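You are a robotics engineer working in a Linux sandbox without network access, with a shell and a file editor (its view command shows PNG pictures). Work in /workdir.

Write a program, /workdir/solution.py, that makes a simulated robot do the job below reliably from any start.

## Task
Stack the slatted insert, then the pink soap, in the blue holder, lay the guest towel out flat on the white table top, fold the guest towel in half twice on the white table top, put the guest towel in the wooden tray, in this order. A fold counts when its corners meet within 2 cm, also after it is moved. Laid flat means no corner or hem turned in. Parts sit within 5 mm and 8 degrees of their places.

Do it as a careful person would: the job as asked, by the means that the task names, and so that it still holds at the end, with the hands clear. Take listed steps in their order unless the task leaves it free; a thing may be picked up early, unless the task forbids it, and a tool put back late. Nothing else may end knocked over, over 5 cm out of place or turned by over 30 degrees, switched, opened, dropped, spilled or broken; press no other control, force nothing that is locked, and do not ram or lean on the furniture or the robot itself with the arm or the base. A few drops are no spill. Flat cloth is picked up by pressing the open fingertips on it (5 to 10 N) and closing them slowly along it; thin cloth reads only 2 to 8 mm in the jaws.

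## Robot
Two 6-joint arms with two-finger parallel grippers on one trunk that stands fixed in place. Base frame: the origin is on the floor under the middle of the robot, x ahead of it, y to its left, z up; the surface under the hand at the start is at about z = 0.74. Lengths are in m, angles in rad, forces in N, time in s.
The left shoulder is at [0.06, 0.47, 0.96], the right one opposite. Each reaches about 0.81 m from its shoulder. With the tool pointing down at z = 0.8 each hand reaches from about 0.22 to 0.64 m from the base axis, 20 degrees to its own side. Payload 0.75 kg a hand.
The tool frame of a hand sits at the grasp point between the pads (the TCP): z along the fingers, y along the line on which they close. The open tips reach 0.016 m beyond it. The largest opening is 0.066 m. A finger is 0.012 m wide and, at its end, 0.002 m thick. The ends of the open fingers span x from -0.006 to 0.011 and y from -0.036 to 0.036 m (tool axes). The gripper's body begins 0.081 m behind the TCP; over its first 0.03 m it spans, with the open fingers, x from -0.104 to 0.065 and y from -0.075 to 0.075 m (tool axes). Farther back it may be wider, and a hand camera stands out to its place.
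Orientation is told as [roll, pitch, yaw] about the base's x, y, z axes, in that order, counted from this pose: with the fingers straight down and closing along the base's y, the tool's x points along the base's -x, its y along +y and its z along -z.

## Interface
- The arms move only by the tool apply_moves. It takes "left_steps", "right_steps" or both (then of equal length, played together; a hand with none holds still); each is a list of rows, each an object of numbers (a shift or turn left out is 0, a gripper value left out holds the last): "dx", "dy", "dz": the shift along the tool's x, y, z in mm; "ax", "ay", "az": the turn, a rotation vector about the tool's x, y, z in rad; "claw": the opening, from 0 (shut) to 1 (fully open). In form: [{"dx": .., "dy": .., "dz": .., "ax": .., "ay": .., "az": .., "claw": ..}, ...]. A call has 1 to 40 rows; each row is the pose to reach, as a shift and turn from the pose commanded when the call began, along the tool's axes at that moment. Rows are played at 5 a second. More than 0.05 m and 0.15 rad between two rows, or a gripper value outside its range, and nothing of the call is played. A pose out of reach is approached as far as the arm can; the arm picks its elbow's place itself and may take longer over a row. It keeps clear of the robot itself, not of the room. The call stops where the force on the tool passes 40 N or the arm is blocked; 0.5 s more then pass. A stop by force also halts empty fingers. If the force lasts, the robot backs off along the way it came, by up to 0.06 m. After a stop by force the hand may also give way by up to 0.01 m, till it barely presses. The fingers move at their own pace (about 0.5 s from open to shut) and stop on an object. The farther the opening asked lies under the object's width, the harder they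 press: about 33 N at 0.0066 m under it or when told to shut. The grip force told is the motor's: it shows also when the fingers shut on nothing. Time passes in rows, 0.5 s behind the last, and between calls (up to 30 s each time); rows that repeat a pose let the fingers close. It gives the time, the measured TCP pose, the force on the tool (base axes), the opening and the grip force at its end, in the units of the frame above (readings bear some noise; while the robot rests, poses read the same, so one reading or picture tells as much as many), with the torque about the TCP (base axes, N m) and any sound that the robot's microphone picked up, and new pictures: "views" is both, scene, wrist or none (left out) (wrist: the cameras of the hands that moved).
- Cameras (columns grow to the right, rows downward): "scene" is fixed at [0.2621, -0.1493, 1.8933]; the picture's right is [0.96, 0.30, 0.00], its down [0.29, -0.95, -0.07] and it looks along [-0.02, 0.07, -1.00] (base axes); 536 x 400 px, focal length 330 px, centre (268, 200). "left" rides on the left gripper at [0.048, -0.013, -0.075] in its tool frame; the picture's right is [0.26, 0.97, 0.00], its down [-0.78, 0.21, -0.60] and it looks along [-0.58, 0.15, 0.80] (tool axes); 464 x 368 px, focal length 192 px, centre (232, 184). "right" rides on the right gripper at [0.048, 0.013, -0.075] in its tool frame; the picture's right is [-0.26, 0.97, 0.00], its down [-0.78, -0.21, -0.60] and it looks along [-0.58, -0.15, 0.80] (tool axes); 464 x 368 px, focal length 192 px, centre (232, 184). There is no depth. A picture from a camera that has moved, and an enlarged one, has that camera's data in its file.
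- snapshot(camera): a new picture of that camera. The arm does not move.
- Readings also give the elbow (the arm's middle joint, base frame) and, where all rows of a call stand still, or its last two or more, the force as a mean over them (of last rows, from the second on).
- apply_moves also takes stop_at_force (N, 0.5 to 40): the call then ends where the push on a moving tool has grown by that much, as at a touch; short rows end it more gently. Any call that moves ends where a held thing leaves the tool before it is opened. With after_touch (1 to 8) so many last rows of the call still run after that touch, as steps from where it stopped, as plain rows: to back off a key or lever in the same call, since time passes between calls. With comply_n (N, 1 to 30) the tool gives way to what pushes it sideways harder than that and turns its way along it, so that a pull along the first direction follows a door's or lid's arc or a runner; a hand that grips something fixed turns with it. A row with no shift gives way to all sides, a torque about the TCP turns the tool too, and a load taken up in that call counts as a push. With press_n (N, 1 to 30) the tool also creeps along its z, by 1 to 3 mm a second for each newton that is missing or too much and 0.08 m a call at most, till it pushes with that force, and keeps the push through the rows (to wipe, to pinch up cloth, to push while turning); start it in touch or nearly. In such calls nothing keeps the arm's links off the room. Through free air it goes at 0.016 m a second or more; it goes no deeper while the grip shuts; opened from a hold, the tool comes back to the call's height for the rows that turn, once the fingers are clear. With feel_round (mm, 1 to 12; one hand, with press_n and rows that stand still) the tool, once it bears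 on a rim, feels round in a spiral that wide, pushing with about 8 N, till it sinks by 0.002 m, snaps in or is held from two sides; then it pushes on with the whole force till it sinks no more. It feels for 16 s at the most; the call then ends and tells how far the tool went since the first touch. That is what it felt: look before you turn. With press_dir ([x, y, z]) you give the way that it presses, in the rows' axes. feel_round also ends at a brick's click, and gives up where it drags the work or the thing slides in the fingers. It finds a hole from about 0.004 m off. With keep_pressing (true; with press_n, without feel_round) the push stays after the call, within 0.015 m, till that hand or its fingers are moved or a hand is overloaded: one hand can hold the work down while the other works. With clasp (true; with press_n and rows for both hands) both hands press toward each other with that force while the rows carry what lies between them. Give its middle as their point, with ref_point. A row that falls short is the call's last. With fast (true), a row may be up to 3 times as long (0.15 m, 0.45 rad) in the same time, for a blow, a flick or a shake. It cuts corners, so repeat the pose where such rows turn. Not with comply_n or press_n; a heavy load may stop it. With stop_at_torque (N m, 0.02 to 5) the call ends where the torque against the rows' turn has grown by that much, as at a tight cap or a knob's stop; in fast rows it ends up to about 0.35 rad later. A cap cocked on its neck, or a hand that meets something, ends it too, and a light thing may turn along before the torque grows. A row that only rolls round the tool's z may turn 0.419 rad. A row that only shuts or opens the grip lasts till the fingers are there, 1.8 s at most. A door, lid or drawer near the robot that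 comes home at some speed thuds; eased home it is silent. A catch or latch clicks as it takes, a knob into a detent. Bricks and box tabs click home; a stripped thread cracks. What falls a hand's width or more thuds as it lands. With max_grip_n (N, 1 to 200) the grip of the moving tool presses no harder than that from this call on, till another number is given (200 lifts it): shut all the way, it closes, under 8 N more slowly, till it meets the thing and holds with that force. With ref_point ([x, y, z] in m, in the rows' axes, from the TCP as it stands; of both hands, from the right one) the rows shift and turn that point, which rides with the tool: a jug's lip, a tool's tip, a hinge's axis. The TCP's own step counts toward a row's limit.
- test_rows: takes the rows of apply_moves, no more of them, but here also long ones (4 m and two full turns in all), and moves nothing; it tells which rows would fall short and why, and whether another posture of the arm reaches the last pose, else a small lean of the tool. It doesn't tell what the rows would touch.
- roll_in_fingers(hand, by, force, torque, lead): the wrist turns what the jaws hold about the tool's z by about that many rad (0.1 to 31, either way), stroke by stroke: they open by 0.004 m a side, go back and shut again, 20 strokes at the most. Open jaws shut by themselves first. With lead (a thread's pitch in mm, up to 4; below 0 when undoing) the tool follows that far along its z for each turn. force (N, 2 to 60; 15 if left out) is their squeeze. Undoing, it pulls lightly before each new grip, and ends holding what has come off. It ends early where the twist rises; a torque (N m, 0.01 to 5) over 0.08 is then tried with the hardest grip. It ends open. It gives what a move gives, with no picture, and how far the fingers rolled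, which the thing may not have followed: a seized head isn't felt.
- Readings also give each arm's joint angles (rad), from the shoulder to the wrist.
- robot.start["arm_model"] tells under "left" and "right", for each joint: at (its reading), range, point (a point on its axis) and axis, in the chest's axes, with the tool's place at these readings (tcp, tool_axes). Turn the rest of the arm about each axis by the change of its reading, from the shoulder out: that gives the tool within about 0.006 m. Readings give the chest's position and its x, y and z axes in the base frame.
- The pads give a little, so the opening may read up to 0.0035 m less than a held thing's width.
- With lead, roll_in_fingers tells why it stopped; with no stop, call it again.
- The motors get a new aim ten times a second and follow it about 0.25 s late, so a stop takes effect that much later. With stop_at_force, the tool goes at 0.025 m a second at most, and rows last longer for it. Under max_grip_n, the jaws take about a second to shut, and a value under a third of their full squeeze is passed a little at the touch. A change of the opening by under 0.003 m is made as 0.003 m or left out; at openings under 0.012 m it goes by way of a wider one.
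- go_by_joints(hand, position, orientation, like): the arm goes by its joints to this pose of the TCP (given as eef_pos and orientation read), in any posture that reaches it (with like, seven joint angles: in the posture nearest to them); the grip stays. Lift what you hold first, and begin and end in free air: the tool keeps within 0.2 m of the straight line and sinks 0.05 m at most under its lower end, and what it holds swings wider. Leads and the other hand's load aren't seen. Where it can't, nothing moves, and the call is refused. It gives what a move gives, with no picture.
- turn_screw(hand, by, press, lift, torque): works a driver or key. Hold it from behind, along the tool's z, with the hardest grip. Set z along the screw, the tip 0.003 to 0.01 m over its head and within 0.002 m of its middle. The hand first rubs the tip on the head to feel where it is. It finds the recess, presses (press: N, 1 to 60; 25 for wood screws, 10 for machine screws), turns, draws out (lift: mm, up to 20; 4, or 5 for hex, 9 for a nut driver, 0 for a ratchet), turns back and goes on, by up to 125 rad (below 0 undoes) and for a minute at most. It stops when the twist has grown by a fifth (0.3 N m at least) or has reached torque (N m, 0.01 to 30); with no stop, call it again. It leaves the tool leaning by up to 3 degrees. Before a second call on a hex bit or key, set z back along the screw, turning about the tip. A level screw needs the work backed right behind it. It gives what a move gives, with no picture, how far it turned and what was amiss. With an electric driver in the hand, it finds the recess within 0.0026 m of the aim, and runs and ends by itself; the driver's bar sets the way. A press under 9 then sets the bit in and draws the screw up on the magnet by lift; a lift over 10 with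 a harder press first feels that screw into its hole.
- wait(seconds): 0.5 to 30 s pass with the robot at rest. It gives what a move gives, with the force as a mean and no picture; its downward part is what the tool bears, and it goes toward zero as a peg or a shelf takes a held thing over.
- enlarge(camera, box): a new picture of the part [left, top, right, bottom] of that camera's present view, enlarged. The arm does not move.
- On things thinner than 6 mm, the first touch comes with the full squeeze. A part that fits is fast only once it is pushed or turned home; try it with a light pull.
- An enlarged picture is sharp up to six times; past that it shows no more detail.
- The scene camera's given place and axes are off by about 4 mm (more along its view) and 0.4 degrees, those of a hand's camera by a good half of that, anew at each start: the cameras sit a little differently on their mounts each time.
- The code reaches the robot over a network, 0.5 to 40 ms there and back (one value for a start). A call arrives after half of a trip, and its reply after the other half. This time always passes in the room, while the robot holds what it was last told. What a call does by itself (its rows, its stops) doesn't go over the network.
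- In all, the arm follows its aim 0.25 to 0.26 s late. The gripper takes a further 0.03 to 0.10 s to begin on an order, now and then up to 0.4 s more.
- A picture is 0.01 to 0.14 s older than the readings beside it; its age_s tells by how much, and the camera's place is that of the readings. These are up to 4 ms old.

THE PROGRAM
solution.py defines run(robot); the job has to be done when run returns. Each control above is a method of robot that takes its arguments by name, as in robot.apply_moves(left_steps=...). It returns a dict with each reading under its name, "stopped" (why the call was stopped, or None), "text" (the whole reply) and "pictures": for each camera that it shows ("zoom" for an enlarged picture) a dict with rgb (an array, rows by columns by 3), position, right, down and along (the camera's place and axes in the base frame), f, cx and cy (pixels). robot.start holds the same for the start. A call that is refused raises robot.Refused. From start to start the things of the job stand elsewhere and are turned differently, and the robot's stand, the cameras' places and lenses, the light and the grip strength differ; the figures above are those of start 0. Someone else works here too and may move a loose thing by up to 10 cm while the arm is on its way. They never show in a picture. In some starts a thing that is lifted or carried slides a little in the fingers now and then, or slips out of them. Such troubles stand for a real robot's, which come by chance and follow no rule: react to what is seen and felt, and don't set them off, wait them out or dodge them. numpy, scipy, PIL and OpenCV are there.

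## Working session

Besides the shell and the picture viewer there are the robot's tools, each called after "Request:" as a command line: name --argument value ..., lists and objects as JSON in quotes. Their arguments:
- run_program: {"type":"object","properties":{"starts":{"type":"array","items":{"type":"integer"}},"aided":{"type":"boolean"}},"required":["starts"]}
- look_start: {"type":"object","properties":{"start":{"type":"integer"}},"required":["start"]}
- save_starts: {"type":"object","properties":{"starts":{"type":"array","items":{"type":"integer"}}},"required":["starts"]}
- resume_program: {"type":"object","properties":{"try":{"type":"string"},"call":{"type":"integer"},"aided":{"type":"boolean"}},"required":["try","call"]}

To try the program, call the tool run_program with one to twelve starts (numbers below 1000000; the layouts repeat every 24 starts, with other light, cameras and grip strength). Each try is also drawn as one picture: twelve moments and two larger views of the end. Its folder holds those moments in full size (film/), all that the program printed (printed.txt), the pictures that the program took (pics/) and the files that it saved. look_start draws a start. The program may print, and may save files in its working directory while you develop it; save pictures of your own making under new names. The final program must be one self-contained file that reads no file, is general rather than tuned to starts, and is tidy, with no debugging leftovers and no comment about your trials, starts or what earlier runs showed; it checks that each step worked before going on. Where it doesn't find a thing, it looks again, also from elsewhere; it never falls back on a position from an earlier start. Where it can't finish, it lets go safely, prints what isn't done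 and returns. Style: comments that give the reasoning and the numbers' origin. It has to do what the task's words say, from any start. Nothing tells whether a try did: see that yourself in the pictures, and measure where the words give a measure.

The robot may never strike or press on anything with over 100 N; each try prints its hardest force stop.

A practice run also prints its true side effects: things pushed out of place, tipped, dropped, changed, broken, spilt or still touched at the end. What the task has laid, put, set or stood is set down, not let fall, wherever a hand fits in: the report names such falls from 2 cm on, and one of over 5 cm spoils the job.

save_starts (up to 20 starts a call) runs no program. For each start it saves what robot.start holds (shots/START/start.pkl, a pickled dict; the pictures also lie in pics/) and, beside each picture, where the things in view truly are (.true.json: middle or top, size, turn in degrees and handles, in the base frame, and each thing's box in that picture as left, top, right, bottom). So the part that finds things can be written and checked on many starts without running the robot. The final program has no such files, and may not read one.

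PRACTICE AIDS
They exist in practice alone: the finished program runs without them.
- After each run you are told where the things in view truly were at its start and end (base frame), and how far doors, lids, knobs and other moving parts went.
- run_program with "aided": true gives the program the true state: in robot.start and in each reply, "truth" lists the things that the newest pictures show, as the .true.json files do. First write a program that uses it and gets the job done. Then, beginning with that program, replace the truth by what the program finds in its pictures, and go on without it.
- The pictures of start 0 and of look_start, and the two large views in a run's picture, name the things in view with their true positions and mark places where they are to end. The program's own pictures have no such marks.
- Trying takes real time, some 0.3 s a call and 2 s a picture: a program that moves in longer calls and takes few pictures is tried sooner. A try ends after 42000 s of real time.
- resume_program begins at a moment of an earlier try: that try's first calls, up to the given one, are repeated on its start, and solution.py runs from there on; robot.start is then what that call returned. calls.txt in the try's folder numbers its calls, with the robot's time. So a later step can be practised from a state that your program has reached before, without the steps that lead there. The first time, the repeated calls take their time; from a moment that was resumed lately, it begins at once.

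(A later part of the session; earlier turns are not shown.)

```bash
cd /workdir; ls dev/parts; wc dev/parts/*; cat dev/parts/3_vision*
```

```text
1_head.py
2_motion.py
3_vision.py
4_stack.py
5_towel.py
6_main.py
9_debug.py
  110   561  3936 dev/parts/1_head.py
  270  1792 13880 dev/parts/2_motion.py
  307  2259 18174 dev/parts/3_vision.py
  212  1781 13833 dev/parts/4_stack.py
  571  4917 36601 dev/parts/5_towel.py
   42   198  1675 dev/parts/6_main.py
   64   603  4530 dev/parts/9_debug.py
 1576 12111 92629 total
# ------------------------------------------------------------------ pictures

# Sizes and corner radii as measured in enlarged pictures. A tint is (ln G/R, ln B/G) less that
# of the table's white, which makes it the same under every light and in every camera.
Shape = namedtuple('Shape', 'length width height radius profile tint')
Cloth = namedtuple('Cloth', 'view outline own z')  # the outline runs anticlockwise, a point every 2 mm
# A profile lists (height, how far the ends stand back there, how far the sides do).
SHAPES = {'holder': Shape(0.092, 0.066, 0.016, 0.015, [(0, 0.003, 0.003), (0.012, 0, 0), (0.016, 0.0015, 0.0015)], (0.20, 0.23)),
          'insert': Shape(0.074, 0.050, 0.017, 0.001, [(0, 0.010, 0.001), (0.011, 0, 0), (0.017, 0, 0)], (-0.19, -0.26)),
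          'soap': Shape(0.070, 0.045, 0.026, 0.007, [(0, 0.004, 0.004), (0.005, 0, 0), (0.021, 0, 0), (0.026, 0.004, 0.004)], (-0.25, 0.06)),
          'tray': Shape(0.325, 0.190, 0.022, 0.014, [(0, 0.003, 0.003), (0.022, 0, 0)], (-0.21, -0.13))}
DARKEST = {'holder': -2.2, 'insert': -1.5, 'soap': -1.2, 'tray': -1.9, 'towel': -2.7}  # ln of brightness against white
COVERS = {'holder': ('insert', 'soap', 'towel'), 'insert': ('soap', 'towel'), 'soap': ('towel',), 'tray': ('towel',)}
SEAT = {'insert': TABLE_Z + 0.006, 'soap': TABLE_Z + 0.023}  # the holder's floor, and the top of the insert on it
TOWEL_LENGTH, TOWEL_WIDTH = 0.397, 0.275
LAYER = 0.005  # each layer of the towel lies this much higher than the one under it


def shell(thing, spot, floor):
    """Points whose hull is the thing, standing at that spot and height."""
    s = SHAPES[thing]
    out = along(np.radians(np.add.outer([0, 90, 180, 270], [1, 30, 60, 89]).ravel())).T
    ring = np.sign(out) * (np.array([s.length, s.width]) / 2 - s.radius) + out * s.radius
    axes = np.array([along(spot[2]), across(spot[2])])
    return np.vstack([np.c_[spot[:2] + (ring - np.sign(out) * back) @ axes, np.full(len(ring), floor + z)]
                      for z, *back in s.profile])


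def floor_under(thing, spot, spots):
    """The height at which a thing stands: that of its seat if it is over the holder."""
    return SEAT[thing] if thing in SEAT and 'holder' in spots and dist(spot, spots['holder']) < 0.04 else TABLE_Z


def solve(misfit, doubt, noise):
    """The numbers with the least misfit, given that they lie about zero with the covariance doubt;
    and their covariance afterwards. Neighbouring edge points err alike, so all of them together weigh
    as much as 25 independent ones; those that are off by many times the noise count less and less."""
    root = np.linalg.cholesky(doubt)

    def weighted(x, width):
        r = misfit(root @ x) / noise
        return np.r_[np.sign(r) * width * np.sqrt(np.log1p((r / width) ** 2) * 25 / len(r)), x]

    x = np.zeros(len(doubt))
    for width in (20, 2):  # first with all points in play, then with those that agree
        result = least_squares(weighted, x, args=(width,), max_nfev=25, ftol=1e-4)
        x = result.x
    return root @ x, root @ np.linalg.inv(result.jac.T @ result.jac) @ root.T


class View:
    """One picture, with its camera's geometry and its pixels sorted by colour."""

    def __init__(self, picture, white=None):
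        self.origin = np.array(picture['position'], float)
        self.axes = np.array([picture['right'], picture['down'], picture['along']], float)
        self.focal, self.centre = picture['f'], np.array([picture['cx'], picture['cy']]) - 0.5
        log = np.log(cv2.GaussianBlur(np.asarray(picture['rgb'], np.float32), (0, 0), 0.8) + 3)
        tone = np.dstack([log[..., 1] - log[..., 0], log[..., 2] - log[..., 1], log.mean(2)])
        if white is None:  # the table is the brightest of what has hardly any colour
            plain = tone[np.hypot(tone[..., 0] + 0.04, tone[..., 1] + 0.08) < 0.2]
            white = np.median(plain[plain[:, 2] >= np.percentile(plain[:, 2], 80)], 0)
        self.white, self.tint, self.light = white, (tone - white)[..., :2], (tone - white)[..., 2]
        # The robot is a dark, bluish grey. An outline next to it or to the picture's border is not a thing's own.
        dark = (np.linalg.norm(self.tint, axis=2) < 0.16) & (self.light < np.where(self.tint[..., 1] > 0.05, -0.7, -1.0))
        dark = cv2.morphologyEx(dark.astype(np.uint8), cv2.MORPH_OPEN, np.ones((max(5, int(self.focal / 100)),) * 2, np.uint8))
        dark[[0, -1]] = dark[:, [0, -1]] = 1
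        self.hidden = cv2.dilate(dark, np.ones((9, 9), np.uint8)) > 0

    def pixel(self, points):
        d = (np.asarray(points) - self.origin) @ self.axes.T
        return self.centre + self.focal * d[..., :2] / np.maximum(d[..., 2:], 1e-3)

    def ground(self, pixels, z):
        ray = (pixels - self.centre) / self.focal @ self.axes[:2] + self.axes[2]
        return self.origin[:2] + ray[..., :2] * (z - self.origin[2]) / np.minimum(ray[..., 2:], -0.02)

    def grain(self, xy):
        """The size of a pixel on the table."""
        return max((np.r_[xy[:2], TABLE_Z + 0.015] - self.origin) @ self.axes[2], 0.03) / self.focal

    def carried(self, old, new):
        """The same picture, had the hand that bears the camera been at the new frame instead of the old."""
        view, turn = copy(self), new[1] @ old[1].T
        view.origin, view.axes = new[0] + turn @ (self.origin - old[0]), self.axes @ turn.T
        return view

    def sample(self, image, points, z=TABLE_Z):
        """An image's values at points of the table; NaN where they are out of view."""
        uv = self.pixel(np.concatenate([points, np.full_like(points[..., :1], z)], -1))
        return map_coordinates(image, [uv[..., 1], uv[..., 0]], output=float, order=1, cval=np.nan)

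    def bare(self, points):
        """Which points show as bare table top."""
        return (self.sample(self.light, points) > -0.6) & (self.sample(np.linalg.norm(self.tint, axis=2), points) < 0.12)

    def mask(self, thing):
        if thing == 'towel':  # teal, tint (0.54, 0.06)
            mask = (self.tint[..., 0] > 0.2) & (self.tint[..., 1] < 0.5 * self.tint[..., 0] + 0.02)
        else:  # an edge pixel mixes the thing's tint with white: the same hue, in part
            tint = np.array(SHAPES[thing].tint)
            share = self.tint @ tint / (tint @ tint)
            mask = (share > 0.42) & (abs(cross(unit(tint), self.tint)) < 0.03 + 0.07 * share)
        mask &= self.light > DARKEST[thing]
        mask = cv2.morphologyEx(mask.astype(np.uint8), cv2.MORPH_OPEN, np.ones((3, 3), np.uint8))
        slot = 0.006 if thing == 'insert' else 0.0  # bridges the slots between the slats
        size = 2 * int(slot * self.focal / (self.origin[2] - TABLE_Z)) + 3
        return cv2.morphologyEx(mask, cv2.MORPH_CLOSE, np.ones((size, size), np.uint8))

    def contours(self, thing):
        """Outlines of the patches in a thing's colour, largest first. The two woods are so alike
        that single pixels do not tell them apart; the median hue of a whole patch does."""
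        mask, found = self.mask(thing), []
        patches = cv2.findContours(mask, cv2.RETR_EXTERNAL, cv2.CHAIN_APPROX_NONE)[0]
        for contour in sorted(patches, key=len, reverse=True)[:20]:
            inside = cv2.drawContours(np.zeros_like(mask), [contour], 0, 1, -1) & mask > 0
            tint = np.median(self.tint[inside], 0)
            if len(contour) > 15 and thing in ('towel', max(SHAPES, key=lambda name: unit(SHAPES[name].tint) @ tint)):
                found.append(contour[:, 0].astype(float))
        return found

    def own(self, pixels, covers=()):
        """Which pixels of an outline do not border on the robot or on a thing in front."""
        hidden = self.hidden.copy()
        for thing in covers:
            hidden |= cv2.dilate(self.mask(thing), np.ones((9, 9), np.uint8)) > 0
        column, row = np.round(pixels).astype(int).T
        return ~hidden[row, column]

    def edge(self, thing, near):
        """Pixels on the outline of a rigid thing near that place, spaced at a hundredth of its girth."""
        shape = SHAPES[thing]
        pieces = [c for c in self.contours(thing)
                  if dist(self.ground(c.mean(0), TABLE_Z + 0.015), near) < shape.length / 2 + 0.025]
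        if not pieces:
            return np.zeros((0, 2))
        ring = resampled(hull(np.vstack(pieces)), (shape.length + shape.width) / 50 / self.grain(near))
        slack = np.linalg.norm(ring[:, None] - np.vstack(pieces), axis=2).min(1)  # large where the hull spans a gap
        return ring[self.own(ring, COVERS[thing]) & (slack < 2 + 0.004 / self.grain(near))]

    def misfit(self, points, edge):
        """How far pixels of an edge lie outside the outline of some points, in metres."""
        ring = hull(self.pixel(points))
        sides = np.roll(ring, -1, 0) - ring
        sides /= np.maximum(np.linalg.norm(sides, axis=1, keepdims=True), 1e-9)
        return (cross(edge[:, None] - ring, sides).max(1) + 0.5) * self.grain(points.mean(0))  # contours run inside

    def fit(self, thing, near, floor):
        """The spot of a thing near that spot, and the share of its girth that bears it out."""
        edge, best = self.edge(thing, near), (None, 0.0)
        for spot in (near, near + [0, 0, np.pi / 2]) if len(edge) > 15 else ():
            def misfit(change):
                return self.misfit(shell(thing, spot + change, floor), edge)

            change = solve(misfit, np.diag([0.05, 0.05, 0.5]) ** 2, 0.0005 + self.grain(near) / 2)[0]
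            good = abs(misfit(change)) < 0.002 + self.grain(near)
            score = (good.sum() - 0.5 * (~good).sum()) / 100
            if score > best[1]:
                best = spot + change, score
        return best


class Eyes:
    """Finds things for the map, and ties the hands to it."""

    def __init__(self, arms):
        self.arms, self.robot, self.white, self.whole = arms, arms.robot, {}, {}
        arms.park()
        view = self.view()
        xs, ys = np.arange(0.1, 0.85, 0.01), np.arange(-0.4, 0.9, 0.01)
        self.grid = np.dstack(np.meshgrid(xs, ys, indexing='ij'))
        # The table stands square to the robot. Floor and wall are darker than its top by 0.35 or more.
        light = view.sample(view.light, self.grid)
        self.near_edge = xs[np.argmax(np.mean(light[:, ys < 0.4] > -0.45, axis=1) > 0.3)]
        drop = np.median(np.nan_to_num(light[xs > 0.3, :-2] - light[xs > 0.3, 2:]), axis=0) * (ys[2:] > 0.3)
        self.left_edge = ys[np.argmax(drop)] if drop.max() > 0.15 else ys[-1]

    def view(self, camera='scene', centre=None, half=0.0):
        """A new picture; with a centre, an enlarged one of the table that far round it."""
        if centre is None:
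            picture = self.robot.snapshot(camera=camera)['pictures'][camera]
        else:
            whole = self.whole[camera]
            middle, size = whole.pixel(np.r_[centre[:2], TABLE_Z + 0.015]), np.array(whole.light.shape[::-1])
            reach = max(half / whole.grain(centre), 30)  # six times is as sharp as it gets
            box = np.r_[np.clip(middle - reach, 0, size - 30), np.clip(middle + reach, 30, size)]
            picture = self.robot.enlarge(camera=camera, box=[int(b) for b in box])['pictures']['zoom']
        view = View(picture, self.white.get(camera))
        self.white[camera] = view.white
        if camera in HANDS:
            view = view.carried(self.arms.reading(camera), self.arms.true_frame(camera, self.arms.bias[camera]))
        if centre is None:
            self.whole[camera] = view
        return view

    def outlooks(self):
        """Cameras to look with: the scene's with the arms out of the way in two manners, then the hands' from high up."""
        for place in ((0.07, 0.23), (0.32, 0.47)):
            self.arms.park(place=place)
            yield 'scene'
        for hand, y in ((LEFT, 0.42), (LEFT, 0.15), (RIGHT, -0.1), (RIGHT, -0.4)):
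            self.arms.park()
            self.arms.move({hand: pose([0.36, y], 1.05, 0)})
            yield hand

    def survey(self, camera, things):
        """The spots of those things that a camera shows, each taken from an enlarged picture."""
        whole, places, best = self.view(camera), [], {}
        for thing in things:
            for contour in whole.contours(thing):
                spot, length, _ = bounding_box(whole.ground(contour, TABLE_Z + 0.015))
                on_table = self.near_edge < spot[0] < 0.9 and -0.7 < spot[1] < self.left_edge
                if on_table and 0.4 < length / SHAPES[thing].length < 1.7 and all(dist(spot, p) > 0.02 for p in places):
                    places.append(spot)
                    close = self.view(camera, spot, SHAPES[thing].length / 2 + 0.05)
                    for name in things:  # from the bottom of the stack up, so that each one's floor is known
                        seen, score = close.fit(name, spot, floor_under(name, spot, {n: b[0] for n, b in best.items()}))
                        if score > best.get(name, (None, 0.4))[1]:
                            best[name] = seen, score
        check(camera, best)  #D
        return {name: spot for name, (spot, _) in best.items()}

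    def find(self, needed, things=('holder', 'insert', 'soap')):
        spots = {}
        for camera in self.outlooks():
            spots = {**self.survey(camera, things), **spots}
            if all(name in spots for name in needed):
                return spots
        raise Setback('cannot find the ' + ' and the '.join(name for name in needed if name not in spots))

    def clutter(self):
        """Points that the last scene picture does not show as bare table."""
        return self.grid[~self.whole['scene'].bare(self.grid) | (self.grid[..., 1] > self.left_edge)]

    def cloth(self, z, camera='scene'):
        """The towel as a camera shows it, taking its edge to lie at that height; None if it is not in view."""
        view = self.view(camera)
        for enlarged in (False, True):
            patches = [(c, view.ground(c, z)) for c in view.contours('towel')]
            patches = [(c, o) for c, o in patches if 0.1 < o[:, 0].mean() < 0.9 and abs(o[:, 1].mean()) < 0.7]
            if not patches:
                return None
            contour, outline = max(patches, key=lambda patch: area(patch[1]))
            if not enlarged:
                middle = bounding_box(outline)[0]
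                view = self.view(camera, middle, abs(contour - view.pixel(np.r_[middle[:2], z])).max() * view.grain(middle) + 0.025)
        outline = resampled(outline if cv2.contourArea(outline.astype(np.float32), True) > 0 else outline[::-1], 0.002)
        return Cloth(view, outline, view.sample(view.hidden.astype(float), outline, z) == 0, z)

    def find_cloth(self, z):
        for camera in self.outlooks():
            cloth = self.cloth(z, camera)
            if cloth and cloth.own.mean() > 0.6 and area(cloth.outline) > 0.01:
                check_cloth(cloth)  #D
                return cloth
        raise Setback('cannot find the towel')

    def tie(self, hand, view, misfit, noise):
        """Corrects an arm's bias till its camera sees an outline where the map has it (a Kalman step).
        Where no likely bias makes the two agree, it leaves the bias alone and gives False."""
        arms, bias = self.arms, self.arms.bias[hand]
        old = arms.true_frame(hand, bias)

        def rest(change):
            return misfit(view.carried(old, arms.true_frame(hand, bias + change)))

        change, doubt = solve(rest, arms.doubt[hand] + np.diag(BIAS_DRIFT ** 2), noise)
        agreed = np.median(abs(rest(change))) < 2 * noise and dist(arms.true_frame(hand, bias + change)[0], old[0]) < 0.025
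        before = arms.where(hand); arms.bias[hand] = bias + change; after = arms.where(hand); arms.bias[hand] = bias  #D
        log('  tie', hand[0], agreed, mm(after - before), 'rest', mm(np.percentile(abs(rest(change)), [50, 90])), len(rest(change)))  #D
        if agreed:
            arms.bias[hand], arms.doubt[hand] = bias + change, doubt
        return agreed

    def tie_to_thing(self, hand, thing, spot, floor=TABLE_Z):
        view = self.view(hand)
        seen, score = view.fit(thing, spot, floor)
        log('  sees', thing, seen is not None and mm(seen - spot), round(score, 2))  #D
        # Cameras and readings together err by up to 2.5 cm and 0.2 rad; more than that is the thing's own move.
        if score < 0.15 or dist(seen, spot) > 0.03 or abs(wrap(seen[2] - spot[2], np.pi)) > 0.3:
            raise Setback(f'the {thing} is not where it was')
        points, edge = shell(thing, spot, floor), view.edge(thing, seen)
        self.tie(hand, view, lambda v: v.misfit(points, edge), 0.0005 + view.grain(spot) / 2)

    def hover(self, hand, p, thing, spot, floor=TABLE_Z, height=0.065):
        """Comes in over a pose, higher than the crumpled towel, and ties the open hand to the thing under it."""
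        aim, over = self.arms.aim[hand], at_height(shifted(p, *-p[4:] * 0.05), floor + height)
        self.arms.move({hand: [at_height(aim, max(aim[2], 0.86)), at_height(over, max(over[2], 0.86)), over]}, gap=OPEN)
        self.tie_to_thing(hand, thing, spot, floor)

    def tie_to_cloth(self, hand, cloth, xy):
        """Goes by the towel's edge within 9 cm of the place that is to be touched."""
        view, outline = self.view(hand), cloth.outline
        tree, sides = cKDTree(outline), np.roll(outline, -2, 0) - np.roll(outline, 2, 0)
        sides /= np.maximum(np.linalg.norm(sides, axis=1, keepdims=True), 1e-9)
        edge = np.vstack(view.contours('towel') + [np.zeros((0, 2))])[::3]
        seen = view.ground(edge, cloth.z)
        edge = edge[view.own(edge) & (np.linalg.norm(seen - xy[:2], axis=1) < 0.09) & cloth.own[tree.query(seen)[1]]]

        def misfit(v):
            points = v.ground(edge, cloth.z)
            nearest = tree.query(points)[1]
            return cross(points - outline[nearest], sides[nearest])

        agreed = len(edge) > 20 and self.tie(hand, view, misfit, 0.0015)
        if not agreed and not view.sample(view.mask('towel'), xy[None, :2], cloth.z) > 0:
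            raise Setback('the towel is not where it was')
```

```bash
cd /workdir; sed -n 1,300p dev/parts/5_towel.py
```

```text
# ------------------------------------------------------------------ the towel

Tip = namedtuple('Tip', 'xy inward angle')
HALF_SPAN = 0.185  # of the hands on a long side: taut enough to hang flat, and too slack to draw a ridge in the hem
CORNER_DEPTH = 0.015  # a pinch nearer to the corner loses it, a deeper one leaves a kink
RETRIES = (0.0, 0.005, -0.003, 0.010)  # added to a pinch's depth after so many misses, as the same pinch would miss again
# The holds on the end of the once folded towel: how far in from the end and from the side, how far turned inward, how far
# leaning forward, and how far rolled. The left hand closes across the two free corners, which binds them into one cone.
# The crease is too stiff to buckle, so the right hand closes along it and beside it, with its near finger on the table.
# Any deeper, its pleat would leave a flap too long to spring open.
Hold = namedtuple('Hold', 'ahead inward toe lean roll')
END_HOLDS = {LEFT: Hold(0.022, 0.020, 0.7, 0.4, 0.0), RIGHT: Hold(0.016, 0.035, 1.55, 0.68, -0.13)}


def tips(cloth):
    """The corners of an outline that are sharper than 115 degrees, judged over 25 mm to either side."""
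    outline = cloth.outline
    back, ahead = np.roll(outline, 12, 0) - outline, np.roll(outline, -12, 0) - outline
    angles = np.arctan2(cross(ahead, back), np.sum(ahead * back, 1)) % (2 * np.pi)
    sharpest = np.min([np.roll(angles, k) for k in range(-12, 13)], 0)
    return [Tip(outline[k], heading(ahead[k]) + angles[k] / 2, angles[k])
            for k in np.flatnonzero((angles == sharpest) & (angles < 2.0))]


def hem_contrast(cloth, a, b):
    """How clearly an edge shows along the middle of the way from a to about b, where it shows least."""
    share, normal = np.linspace(0.3, 0.7, 30)[:, None], across(heading(b - a))
    bows, skews = (g.reshape(-1, 1, 1) for g in np.meshgrid(np.linspace(-0.012, 0.012, 9), np.linspace(-0.03, 0.03, 21)))
    lines = a + share * (b - a) + (4 * share * (1 - share) * bows + share * skews) * normal
    light = [cloth.view.sample(cloth.view.light, lines + normal * side, cloth.z) for side in (-0.003, 0, 0.003)]
    return np.nan_to_num(np.ptp(np.reshape(light, (3, -1, 6, 5)).mean(3), axis=0)).min(1).max()


def lies_flat(cloth):
    """Whether the outline is the whole rectangle: full in area, with no side short and no corner missing."""
    corners = quadrangle(cloth.outline)
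    sides = np.linalg.norm(np.roll(corners, -1, 0) - corners, axis=1)
    missing = cKDTree(cloth.outline).query(corners)[0]
    log('  sides', mm(sides), mm(missing))  #D
    return (area(cloth.outline) > 0.96 * TOWEL_LENGTH * TOWEL_WIDTH and missing.max() < 0.010 and
            np.all(sides > np.tile([TOWEL_LENGTH - 0.018, TOWEL_WIDTH - 0.008], 2)))


def lies_folded(cloth, folds):
    """Whether the outline has the size of so many clean folds. Corners that miss each other add
    half of the miss to the size across the crease, and all of it to the size along the crease."""
    spot, length, width = bounding_box(cloth.outline)
    u, v = ((cloth.outline - spot[:2]) @ np.array([along(spot[2]), across(spot[2])]).T).T
    ends = [np.ptp(v[abs(u - side * (length / 2 - 0.025)) < 0.006]) for side in (-1, 1)]
    log('  size', folds, mm([length, width]), mm(ends), area(cloth.outline) / length / width)  #D
    if folds == 1 and not all(0.120 < end < 0.150 for end in ends):
        return False
    least, most = {1: ((0.385, 0.125), (0.420, 0.160)), 2: ((0.180, 0.125), (0.215, 0.158))}[folds]
    return least[0] < length < most[0] and least[1] < width < most[1] and area(cloth.outline) > 0.85 * length * width


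def prongs(view, corner):
    """Seen from the side, each layer of a folded corner ends in an upright edge, 4 mm tall like the cloth.
    Gives the direction across the line of sight, and the reach in that direction and the height of each such edge."""
    out, pitch = across(heading(corner - view.origin[:2])), 0.00025
    steps = np.arange(-0.04, 0.04, pitch)
    reach, height = np.meshgrid(steps, TABLE_Z + 0.015 + steps)
    mask = view.sample(view.mask('towel'), corner + reach[..., None] * out, height[..., None]) > 0.5
    profile = np.where(mask, reach, -1).max(1)
    upright = (abs(np.roll(profile, 2) - np.roll(profile, -2)) < 3.5 * pitch) & (profile > max(profile.max() - 0.026, -0.04))
    rows = np.flatnonzero(upright)
    edges = [run for run in np.split(rows, np.flatnonzero(np.diff(rows) > 1) + 1) if len(run) * pitch > 0.001]
    layers = [part for run in edges for part in np.array_split(run, int(len(run) * pitch / 0.004 + 0.8))]
    return out, [(profile[part].mean(), steps[part].mean()) for part in layers]


def triangulated(sights, count):
    """Where so many corners lie against each other, from the prongs of those three sights that agree best; None if none do."""
    best = 0.0015, None
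    for three in combinations([sight for sight in sights if len(sight[1]) < 7], 3):
        outs = np.array([out for out, _ in three])
        for choice in product(*(combinations(seen, count) for _, seen in three)):
            reach, height = np.moveaxis(choice - np.mean(choice, 1, keepdims=True), 2, 0)
            places = np.linalg.pinv(outs) @ reach
            misfit = abs(outs @ places - reach).max() * 2 + np.ptp(height, axis=0).max() / 4
            if misfit < best[0]:
                best = misfit, places.T
    log('  prongs', [len(s[1]) for s in sights], count, best[0] * 1000, best[1] is not None and mm(best[1][1:] - best[1][0]))  #D
    return best[1]


def spread_of(corners):
    return max(dist(a, b) for a, b in combinations(corners, 2))


def nipping_pose(xy, z, way, gap):
    """Pointing along a way as flatly as the gripper's body allows, one finger over the other, with the lower tip at that place."""
    half, lean = gap / 2 + 0.002, 0.9
    return pose(xy + along(way) * half * np.cos(lean), z + half * np.sin(lean), way - np.pi / 2, along(way) * lean)


class Towel:
    """Spreads, folds and stows the towel. It is worked with its long sides along y, where both hands reach it."""

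    def __init__(self, arms, eyes):
        self.arms, self.eyes = arms, eyes
        self.tray = eyes.find(['tray'], ['tray'])['tray']
        beside_tray = shell('tray', self.tray, 0)[:, 1].max() + 0.03
        self.middle = max(beside_tray + TOWEL_LENGTH / 2, 0.0)  # y of the flat towel
        self.lane = max(beside_tray + TOWEL_WIDTH / 4 + 0.01, 0.0)  # y of the strip, once it is turned along x
        self.near = max(0.255, eyes.near_edge + 0.012)  # nearer than that, the grippers would meet the robot's platform
        self.stack = None  # where the holder stands
        self.last_held = None
        self.folds = self.attempts = self.misses = 0
        # The towel's stiffness decides where a fold lands, so these three aims are corrected by each fold that misses.
        self.overlap = 0.016  # of the first fold's upper layer at the right end
        self.half_length = 0.195  # of the second fold's lower half: half of the towel, less what the bend takes up
        self.leftward = 0.0  # of the second fold's upper half
        self.facing = 0.0  # about where the folded towel points, with its first crease on the right
        log('zone', self.middle, self.near, eyes.left_edge)  #D

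    def needs(self, holder, slack=0.0):
        """Whether a holder at that spot would be in the way: of the turned strip, of the
        fingers round the flat towel, or of the towel drawn to the left."""
        x, y, _ = shell('holder', holder, 0).min(0) + slack
        return x < (0.71 if y < self.lane + 0.10 else self.near + 0.33 if y < self.middle + 0.26 else 0.52)

    def sight_tray(self):
        """Ties the right hand to the map by the tray, from two sides, as cloth is too vague for a first tie."""
        self.tray = self.eyes.find(['tray'], ['tray'])['tray']
        near_end = self.tray[:2] - along(wrap(self.tray[2], np.pi)) * 0.09
        for yaw in (0.0, 1.6):
            self.eyes.hover(RIGHT, pose(near_end, 0, yaw), 'tray', self.tray, height=0.13)
        return True

    def leaning_forward(self, hand, p):
        """The pose, leaning as far as the reach asks in the one way that keeps the fingertips level; or None."""
        leaned = (p + np.r_[0, 0, 0, 0, along(p[3]) * lean] for lean in np.arange(0, 0.7, 0.05))
        return next((q for q in leaned if reachable(hand, shifted(q, *-self.arms.bias[hand][6:]))), None)

    def pinching_pose(self, hand, tip, either_way=False):
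        """Front towards the cloth, closing across the corner; where the reach asks for it, the hand turns away from its
        shoulder by up to 0.8 rad. None if that is not enough. Turned right about, it leaves a twist in the corner."""
        xy = tip.xy + along(tip.inward) * (CORNER_DEPTH + RETRIES[self.misses % 4])
        out = azimuth(hand, xy)
        if xy[0] < 0.24 or dist(xy, self.stack) < 0.09:
            return None
        fronts = (tip.inward, tip.inward + np.pi) if either_way else (tip.inward,)
        poses = (self.leaning_forward(hand, pose(xy, TABLE_Z, yaw)) for front in fronts
                 for yaw in out + np.linspace(np.clip(wrap(front - out), -2.7, 2.7), 0, 20) if abs(wrap(yaw - front)) < 0.8)
        return next((p for p in poses if p is not None and not self.on_rim(p)), None)

    def on_rim(self, p):
        """Whether an open fingertip would come down within 12 mm of the tray's rim."""
        fingers = p[:2] - self.tray[:2] + np.outer([-0.03, 0, 0.03], across(p[3]))
        outside = abs(fingers @ np.array([along(self.tray[2]), across(self.tray[2])]).T) - np.array(SHAPES['tray'][:2]) / 2
        return outside.max(1).max() > -0.018 and outside.max(1).min() < 0.012

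    def approach(self, cloth, poses, gap, apart=0.0):
        """Ties the hands to the cloth from above: a camera that leans far sees the edge too glancingly."""
        arms = self.arms
        over = {h: pose(p[:2] - p[4:] * 0.03 + [0, apart * SIDE[h]], p[2] + 0.06, p[3], p[4:] * [0.45, 0.2]) for h, p in poses.items()}
        arms.move({h: [at_height(p, max(min(arms.aim[h][2], 0.90), 0.83)), p] for h, p in over.items()}, gap=gap)
        for h, p in poses.items():
            self.eyes.tie_to_cloth(h, cloth, p)

    def pinch(self, cloth, poses, layers=1):
        """Presses the open fingertips down, closes them, and makes sure that they hold cloth. A second
        layer comes along only with the full opening and a press that keeps it from sliding under the first."""
        arms, (gap, force, apart) = self.arms, (0.059, 6.0, 0.0) if layers == 1 else (OPEN, 10.0, 0.04)
        self.approach(cloth, poses, gap, apart)
        arms.move({h: shifted(p, dz=0.03) for h, p in poses.items()}, step=0.015)
        arms.move({h: shifted(p, dz=0.007 + 0.011 * np.linalg.norm(p[4:])) for h, p in poses.items()}, step=0.005)
        arms.bear(poses, force)
        log('  pinch', *[(h[0], mm(p), mm(arms.where(h) - p)[:3], arms.reply[h + '_contact_force'][2]) for h, p in poses.items()])  #D
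        arms.jaws(poses, 0.0)
        arms.move({h: shifted(arms.aim[h], dz=0.02 * layers) for h in poses}, step=0.01)
        log('  gaps', mm([arms.gap(h) * 10 for h in poses]))  #D
        if layers == 2: self.eyes.view(LEFT); log('NOTE', 'g' + '/'.join(str(mm(arms.gap(h) * 10)) for h in poses) + 'z%d' % mm(np.sort(corners()[..., -1].ravel())[-2:][0]))  #D
        self.misses += 1
        if any(arms.gap(h) < 0.0025 * layers - 0.001 for h in poses):  # each layer reads 2.5 mm or more
            raise Setback('the pinch did not take the cloth')
        self.misses = 0

    def abreast(self, path, toe, half=HALF_SPAN):
        """Takes both hands side by side through some (x, z), their fronts turned inward by toe."""
        self.arms.move({h: [pose([x, self.middle + half * SIDE[h]], z, -toe * SIDE[h]) for x, z in path] for h in HANDS})

    def release(self, hands=HANDS):
        arms, hands = self.arms, sorted(self.arms.holding & set(hands))
        self.last_held = np.mean([arms.aim[h][:2] for h in hands], 0)
        arms.move({h: at_height(arms.aim[h], min(arms.aim[h][2], 0.775)) for h in hands}, step=0.01)
        arms.jaws(hands, 0.04)
        arms.move({h: shifted(arms.aim[h], dz=0.04) for h in hands}, step=0.01)

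    def join_in(self, hand, choose):
        """While one hand holds on, the other pinches the tip that choose finds in a new picture. False if there is none."""
        for _ in range(3):
            self.arms.park([hand])
            cloth = self.eyes.cloth(TABLE_Z + LAYER)
            check_cloth(cloth)  #D
            tip = cloth and choose(cloth)
            p = tip and self.pinching_pose(hand, tip, either_way=True)
            if p is None:
                break
            with suppress(Setback):
                self.pinch(cloth, {hand: p})
                return True
            self.arms.jaws([hand], OPEN)
        return False

    def take_diagonal(self, cloth, inside):
        """Hangs the towel from a tip and draws it along the table. What trails last is a true corner, and if it lies
        a diagonal away (0.48, less the pinch and some slack), so is the held tip: then the right hand takes it too."""
        arms, middle = self.arms, cloth.outline.mean(0) if inside is None else inside
        away_from = middle if self.last_held is None else self.last_held
        found = sorted(tips(cloth), key=lambda tip: -dist(tip.xy, away_from)) if inside is None else []
        choices = ((h, self.pinching_pose(h, tip)) for h in HANDS for tip in found + [Tip(middle, azimuth(h, middle), 0)])
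        hand, p = next(((h, p) for h, p in choices if p is not None), (None, None))
        if hand is None:
            raise Setback('the towel is out of reach')
        self.last_held = p[:2]
        self.pinch(cloth, {hand: p})
        if hand == RIGHT:  # it can only bring the towel over to the left hand
            arms.move({RIGHT: [pose((p[:2] + [0.42, -0.2]) / 2, 1.1, (p[3] + 1.2) / 2), pose([0.34, 0.0], 1.25, 1.2), pose([0.36, 0.16], 0.79, 1.2)]})
            return False
        path = [(0.34, 0.10, 1.25), (0.32, -0.11, 1.25), (0.32, -0.11, 1.22), (0.35, 0.12, 1.06), (0.39, 0.44, 0.80)]
        arms.move({LEFT: [pose((p[:2] + middle) / 2, 1.05, (p[3] - np.pi / 2) / 2)] + [pose(q, q[2], -np.pi / 2) for q in path]})

        def tail(drawn):
            tip = min(tips(drawn), key=lambda t: t.xy[1], default=None)
            log('  span', tip and (mm(dist(tip.xy, arms.aim[LEFT])), mm(tip.xy), mm(tip.angle)))  #D
            return tip if tip and dist(tip.xy, arms.aim[LEFT]) > 0.44 else None

        return self.join_in(RIGHT, tail)

    def top_peak(self, cloth, hands):
        """Of the two corners that show when the diagonal is laid out, the one on the upper flap, and the hand nearer to it.
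        Its long hem shows all the way to the other hand; lifting the lower flap instead would drape the upper one over it."""
        best = 0.065, None, None  # the weave alone gives up to 0.055
        for hand in hands:
            partner = self.arms.aim[OTHER[hand]][:2]
            for tip in tips(cloth):
                if abs(dist(tip.xy, partner) - TOWEL_LENGTH + 0.02) < 0.025 and abs(tip.xy[0] - partner[0]) > 0.13:
                    contrast = hem_contrast(cloth, tip.xy, partner)
                    log('  peak', hand, mm(tip.xy), mm(dist(tip.xy, partner)), mm(tip.angle), contrast, self.pinching_pose(hand, tip) is not None)  #D
                    if contrast > best[0] and tip.angle < 1.9:
                        best = contrast, hand, tip
        return best[1:]

    def take_long_side(self):
        """Goes from a hold on the diagonal to one on a long side. The lays start with a nearly level stretch
        that brushes the hanging corners back; laying the other way brings the other flap to the top."""
        inward = [(0.45, 1.08), (0.56, 1.06), (0.56, 0.97), (0.51, 0.915), (0.39, 0.895), (0.265, 0.775)]
        outward = [(0.33, 1.08), (0.26, 1.06), (0.26, 0.97), (0.30, 0.915), (0.39, 0.90), (0.52, 0.775)]
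        for k, path in enumerate((inward, outward) * 2):
            self.abreast([(x + self.near - 0.255, z) for x, z in path], np.pi / 2, half=0.222)
            cloth = self.eyes.cloth(TABLE_Z + LAYER)
            check_cloth(cloth)  #D
            hand, tip = self.top_peak(cloth, HANDS) if cloth else (None, None)
            if tip and self.pinching_pose(hand, tip, either_way=k > 0) is not None:
                self.release([hand])
                return self.join_in(hand, lambda laid: self.top_peak(laid, [hand])[1])
        return False

    def lay_out(self, inward):
        """Hangs the towel from the long side that the hands hold, and draws it onto the table behind them."""
        path = [(0.18, 0.95), (0.29, 1.04), (0.29, 1.04), (0.29, 0.99), (0.16, 0.94), (0.02, 0.77), (0.01, 0.752)]
        if inward:
            self.abreast([(self.near + x, z) for x, z in path], np.pi / 4)
        else:
            self.abreast([(self.near + 0.28 - x, z) for x, z in path], 3 * np.pi / 4)

    def side_to_lay_from(self, cloth):
        """For a towel that is nearly open: pinching poses for a long side with two clean corners, and whether it is the near
        one. What was just held is the likelier to be curled, so the other is preferred, unless its hem is tucked under."""
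        choices, middle = [], cloth.outline.mean(0)
        full_width = bounding_box(cloth.outline)[2] > TOWEL_WIDTH - 0.008
        for a, b in combinations(sorted(tips(cloth), key=lambda tip: -tip.xy[1]), 2):
            centre = (a.xy + b.xy) / 2
            if abs(dist(a.xy, b.xy) - TOWEL_LENGTH + 0.008) < 0.018 and dist(centre, middle) > 0.08 and a.xy[1] - b.xy[1] > 0.25:
                poses = {LEFT: self.pinching_pose(LEFT, a), RIGHT: self.pinching_pose(RIGHT, b)}
                log('  pair', mm(a.xy), mm(b.xy), mm(dist(a.xy, b.xy)), a.angle, b.angle, [p is not None for p in poses.values()])  #D
                if all(p is not None for p in poses.values()):
                    fresh = self.last_held is None or dist(centre, self.last_held) > 0.1
                    choices.append((fresh == full_width, poses, centre[0] < middle[0]))
        return max(choices, key=lambda choice: choice[0], default=(0, None, None))[1:]

    def spread(self, cloth, inside=None):
        poses, near = self.side_to_lay_from(cloth) if area(cloth.outline) > 0.72 * TOWEL_LENGTH * TOWEL_WIDTH else (None, None)
        if poses:
            self.pinch(cloth, poses)
            self.lay_out(inward=near)
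        elif self.take_diagonal(cloth, inside) and self.take_long_side():
            self.lay_out(inward=True)
        self.release()

    def far_corners(self, cloth):
        _, _, right, left = quadrangle(cloth.outline)
        back = heading(right - left) - np.pi / 2
        poses = {h: self.pinching_pose(h, Tip(xy, back + SIDE[h] * np.pi / 4, 0)) for h, xy in zip(HANDS, (left, right))}
        return poses if all(p is not None for p in poses.values()) else None

    def corner_ahead(self, hand):
        """The corner of the lower layer, which a hand's camera sees just beyond the corner that the hand holds."""
```

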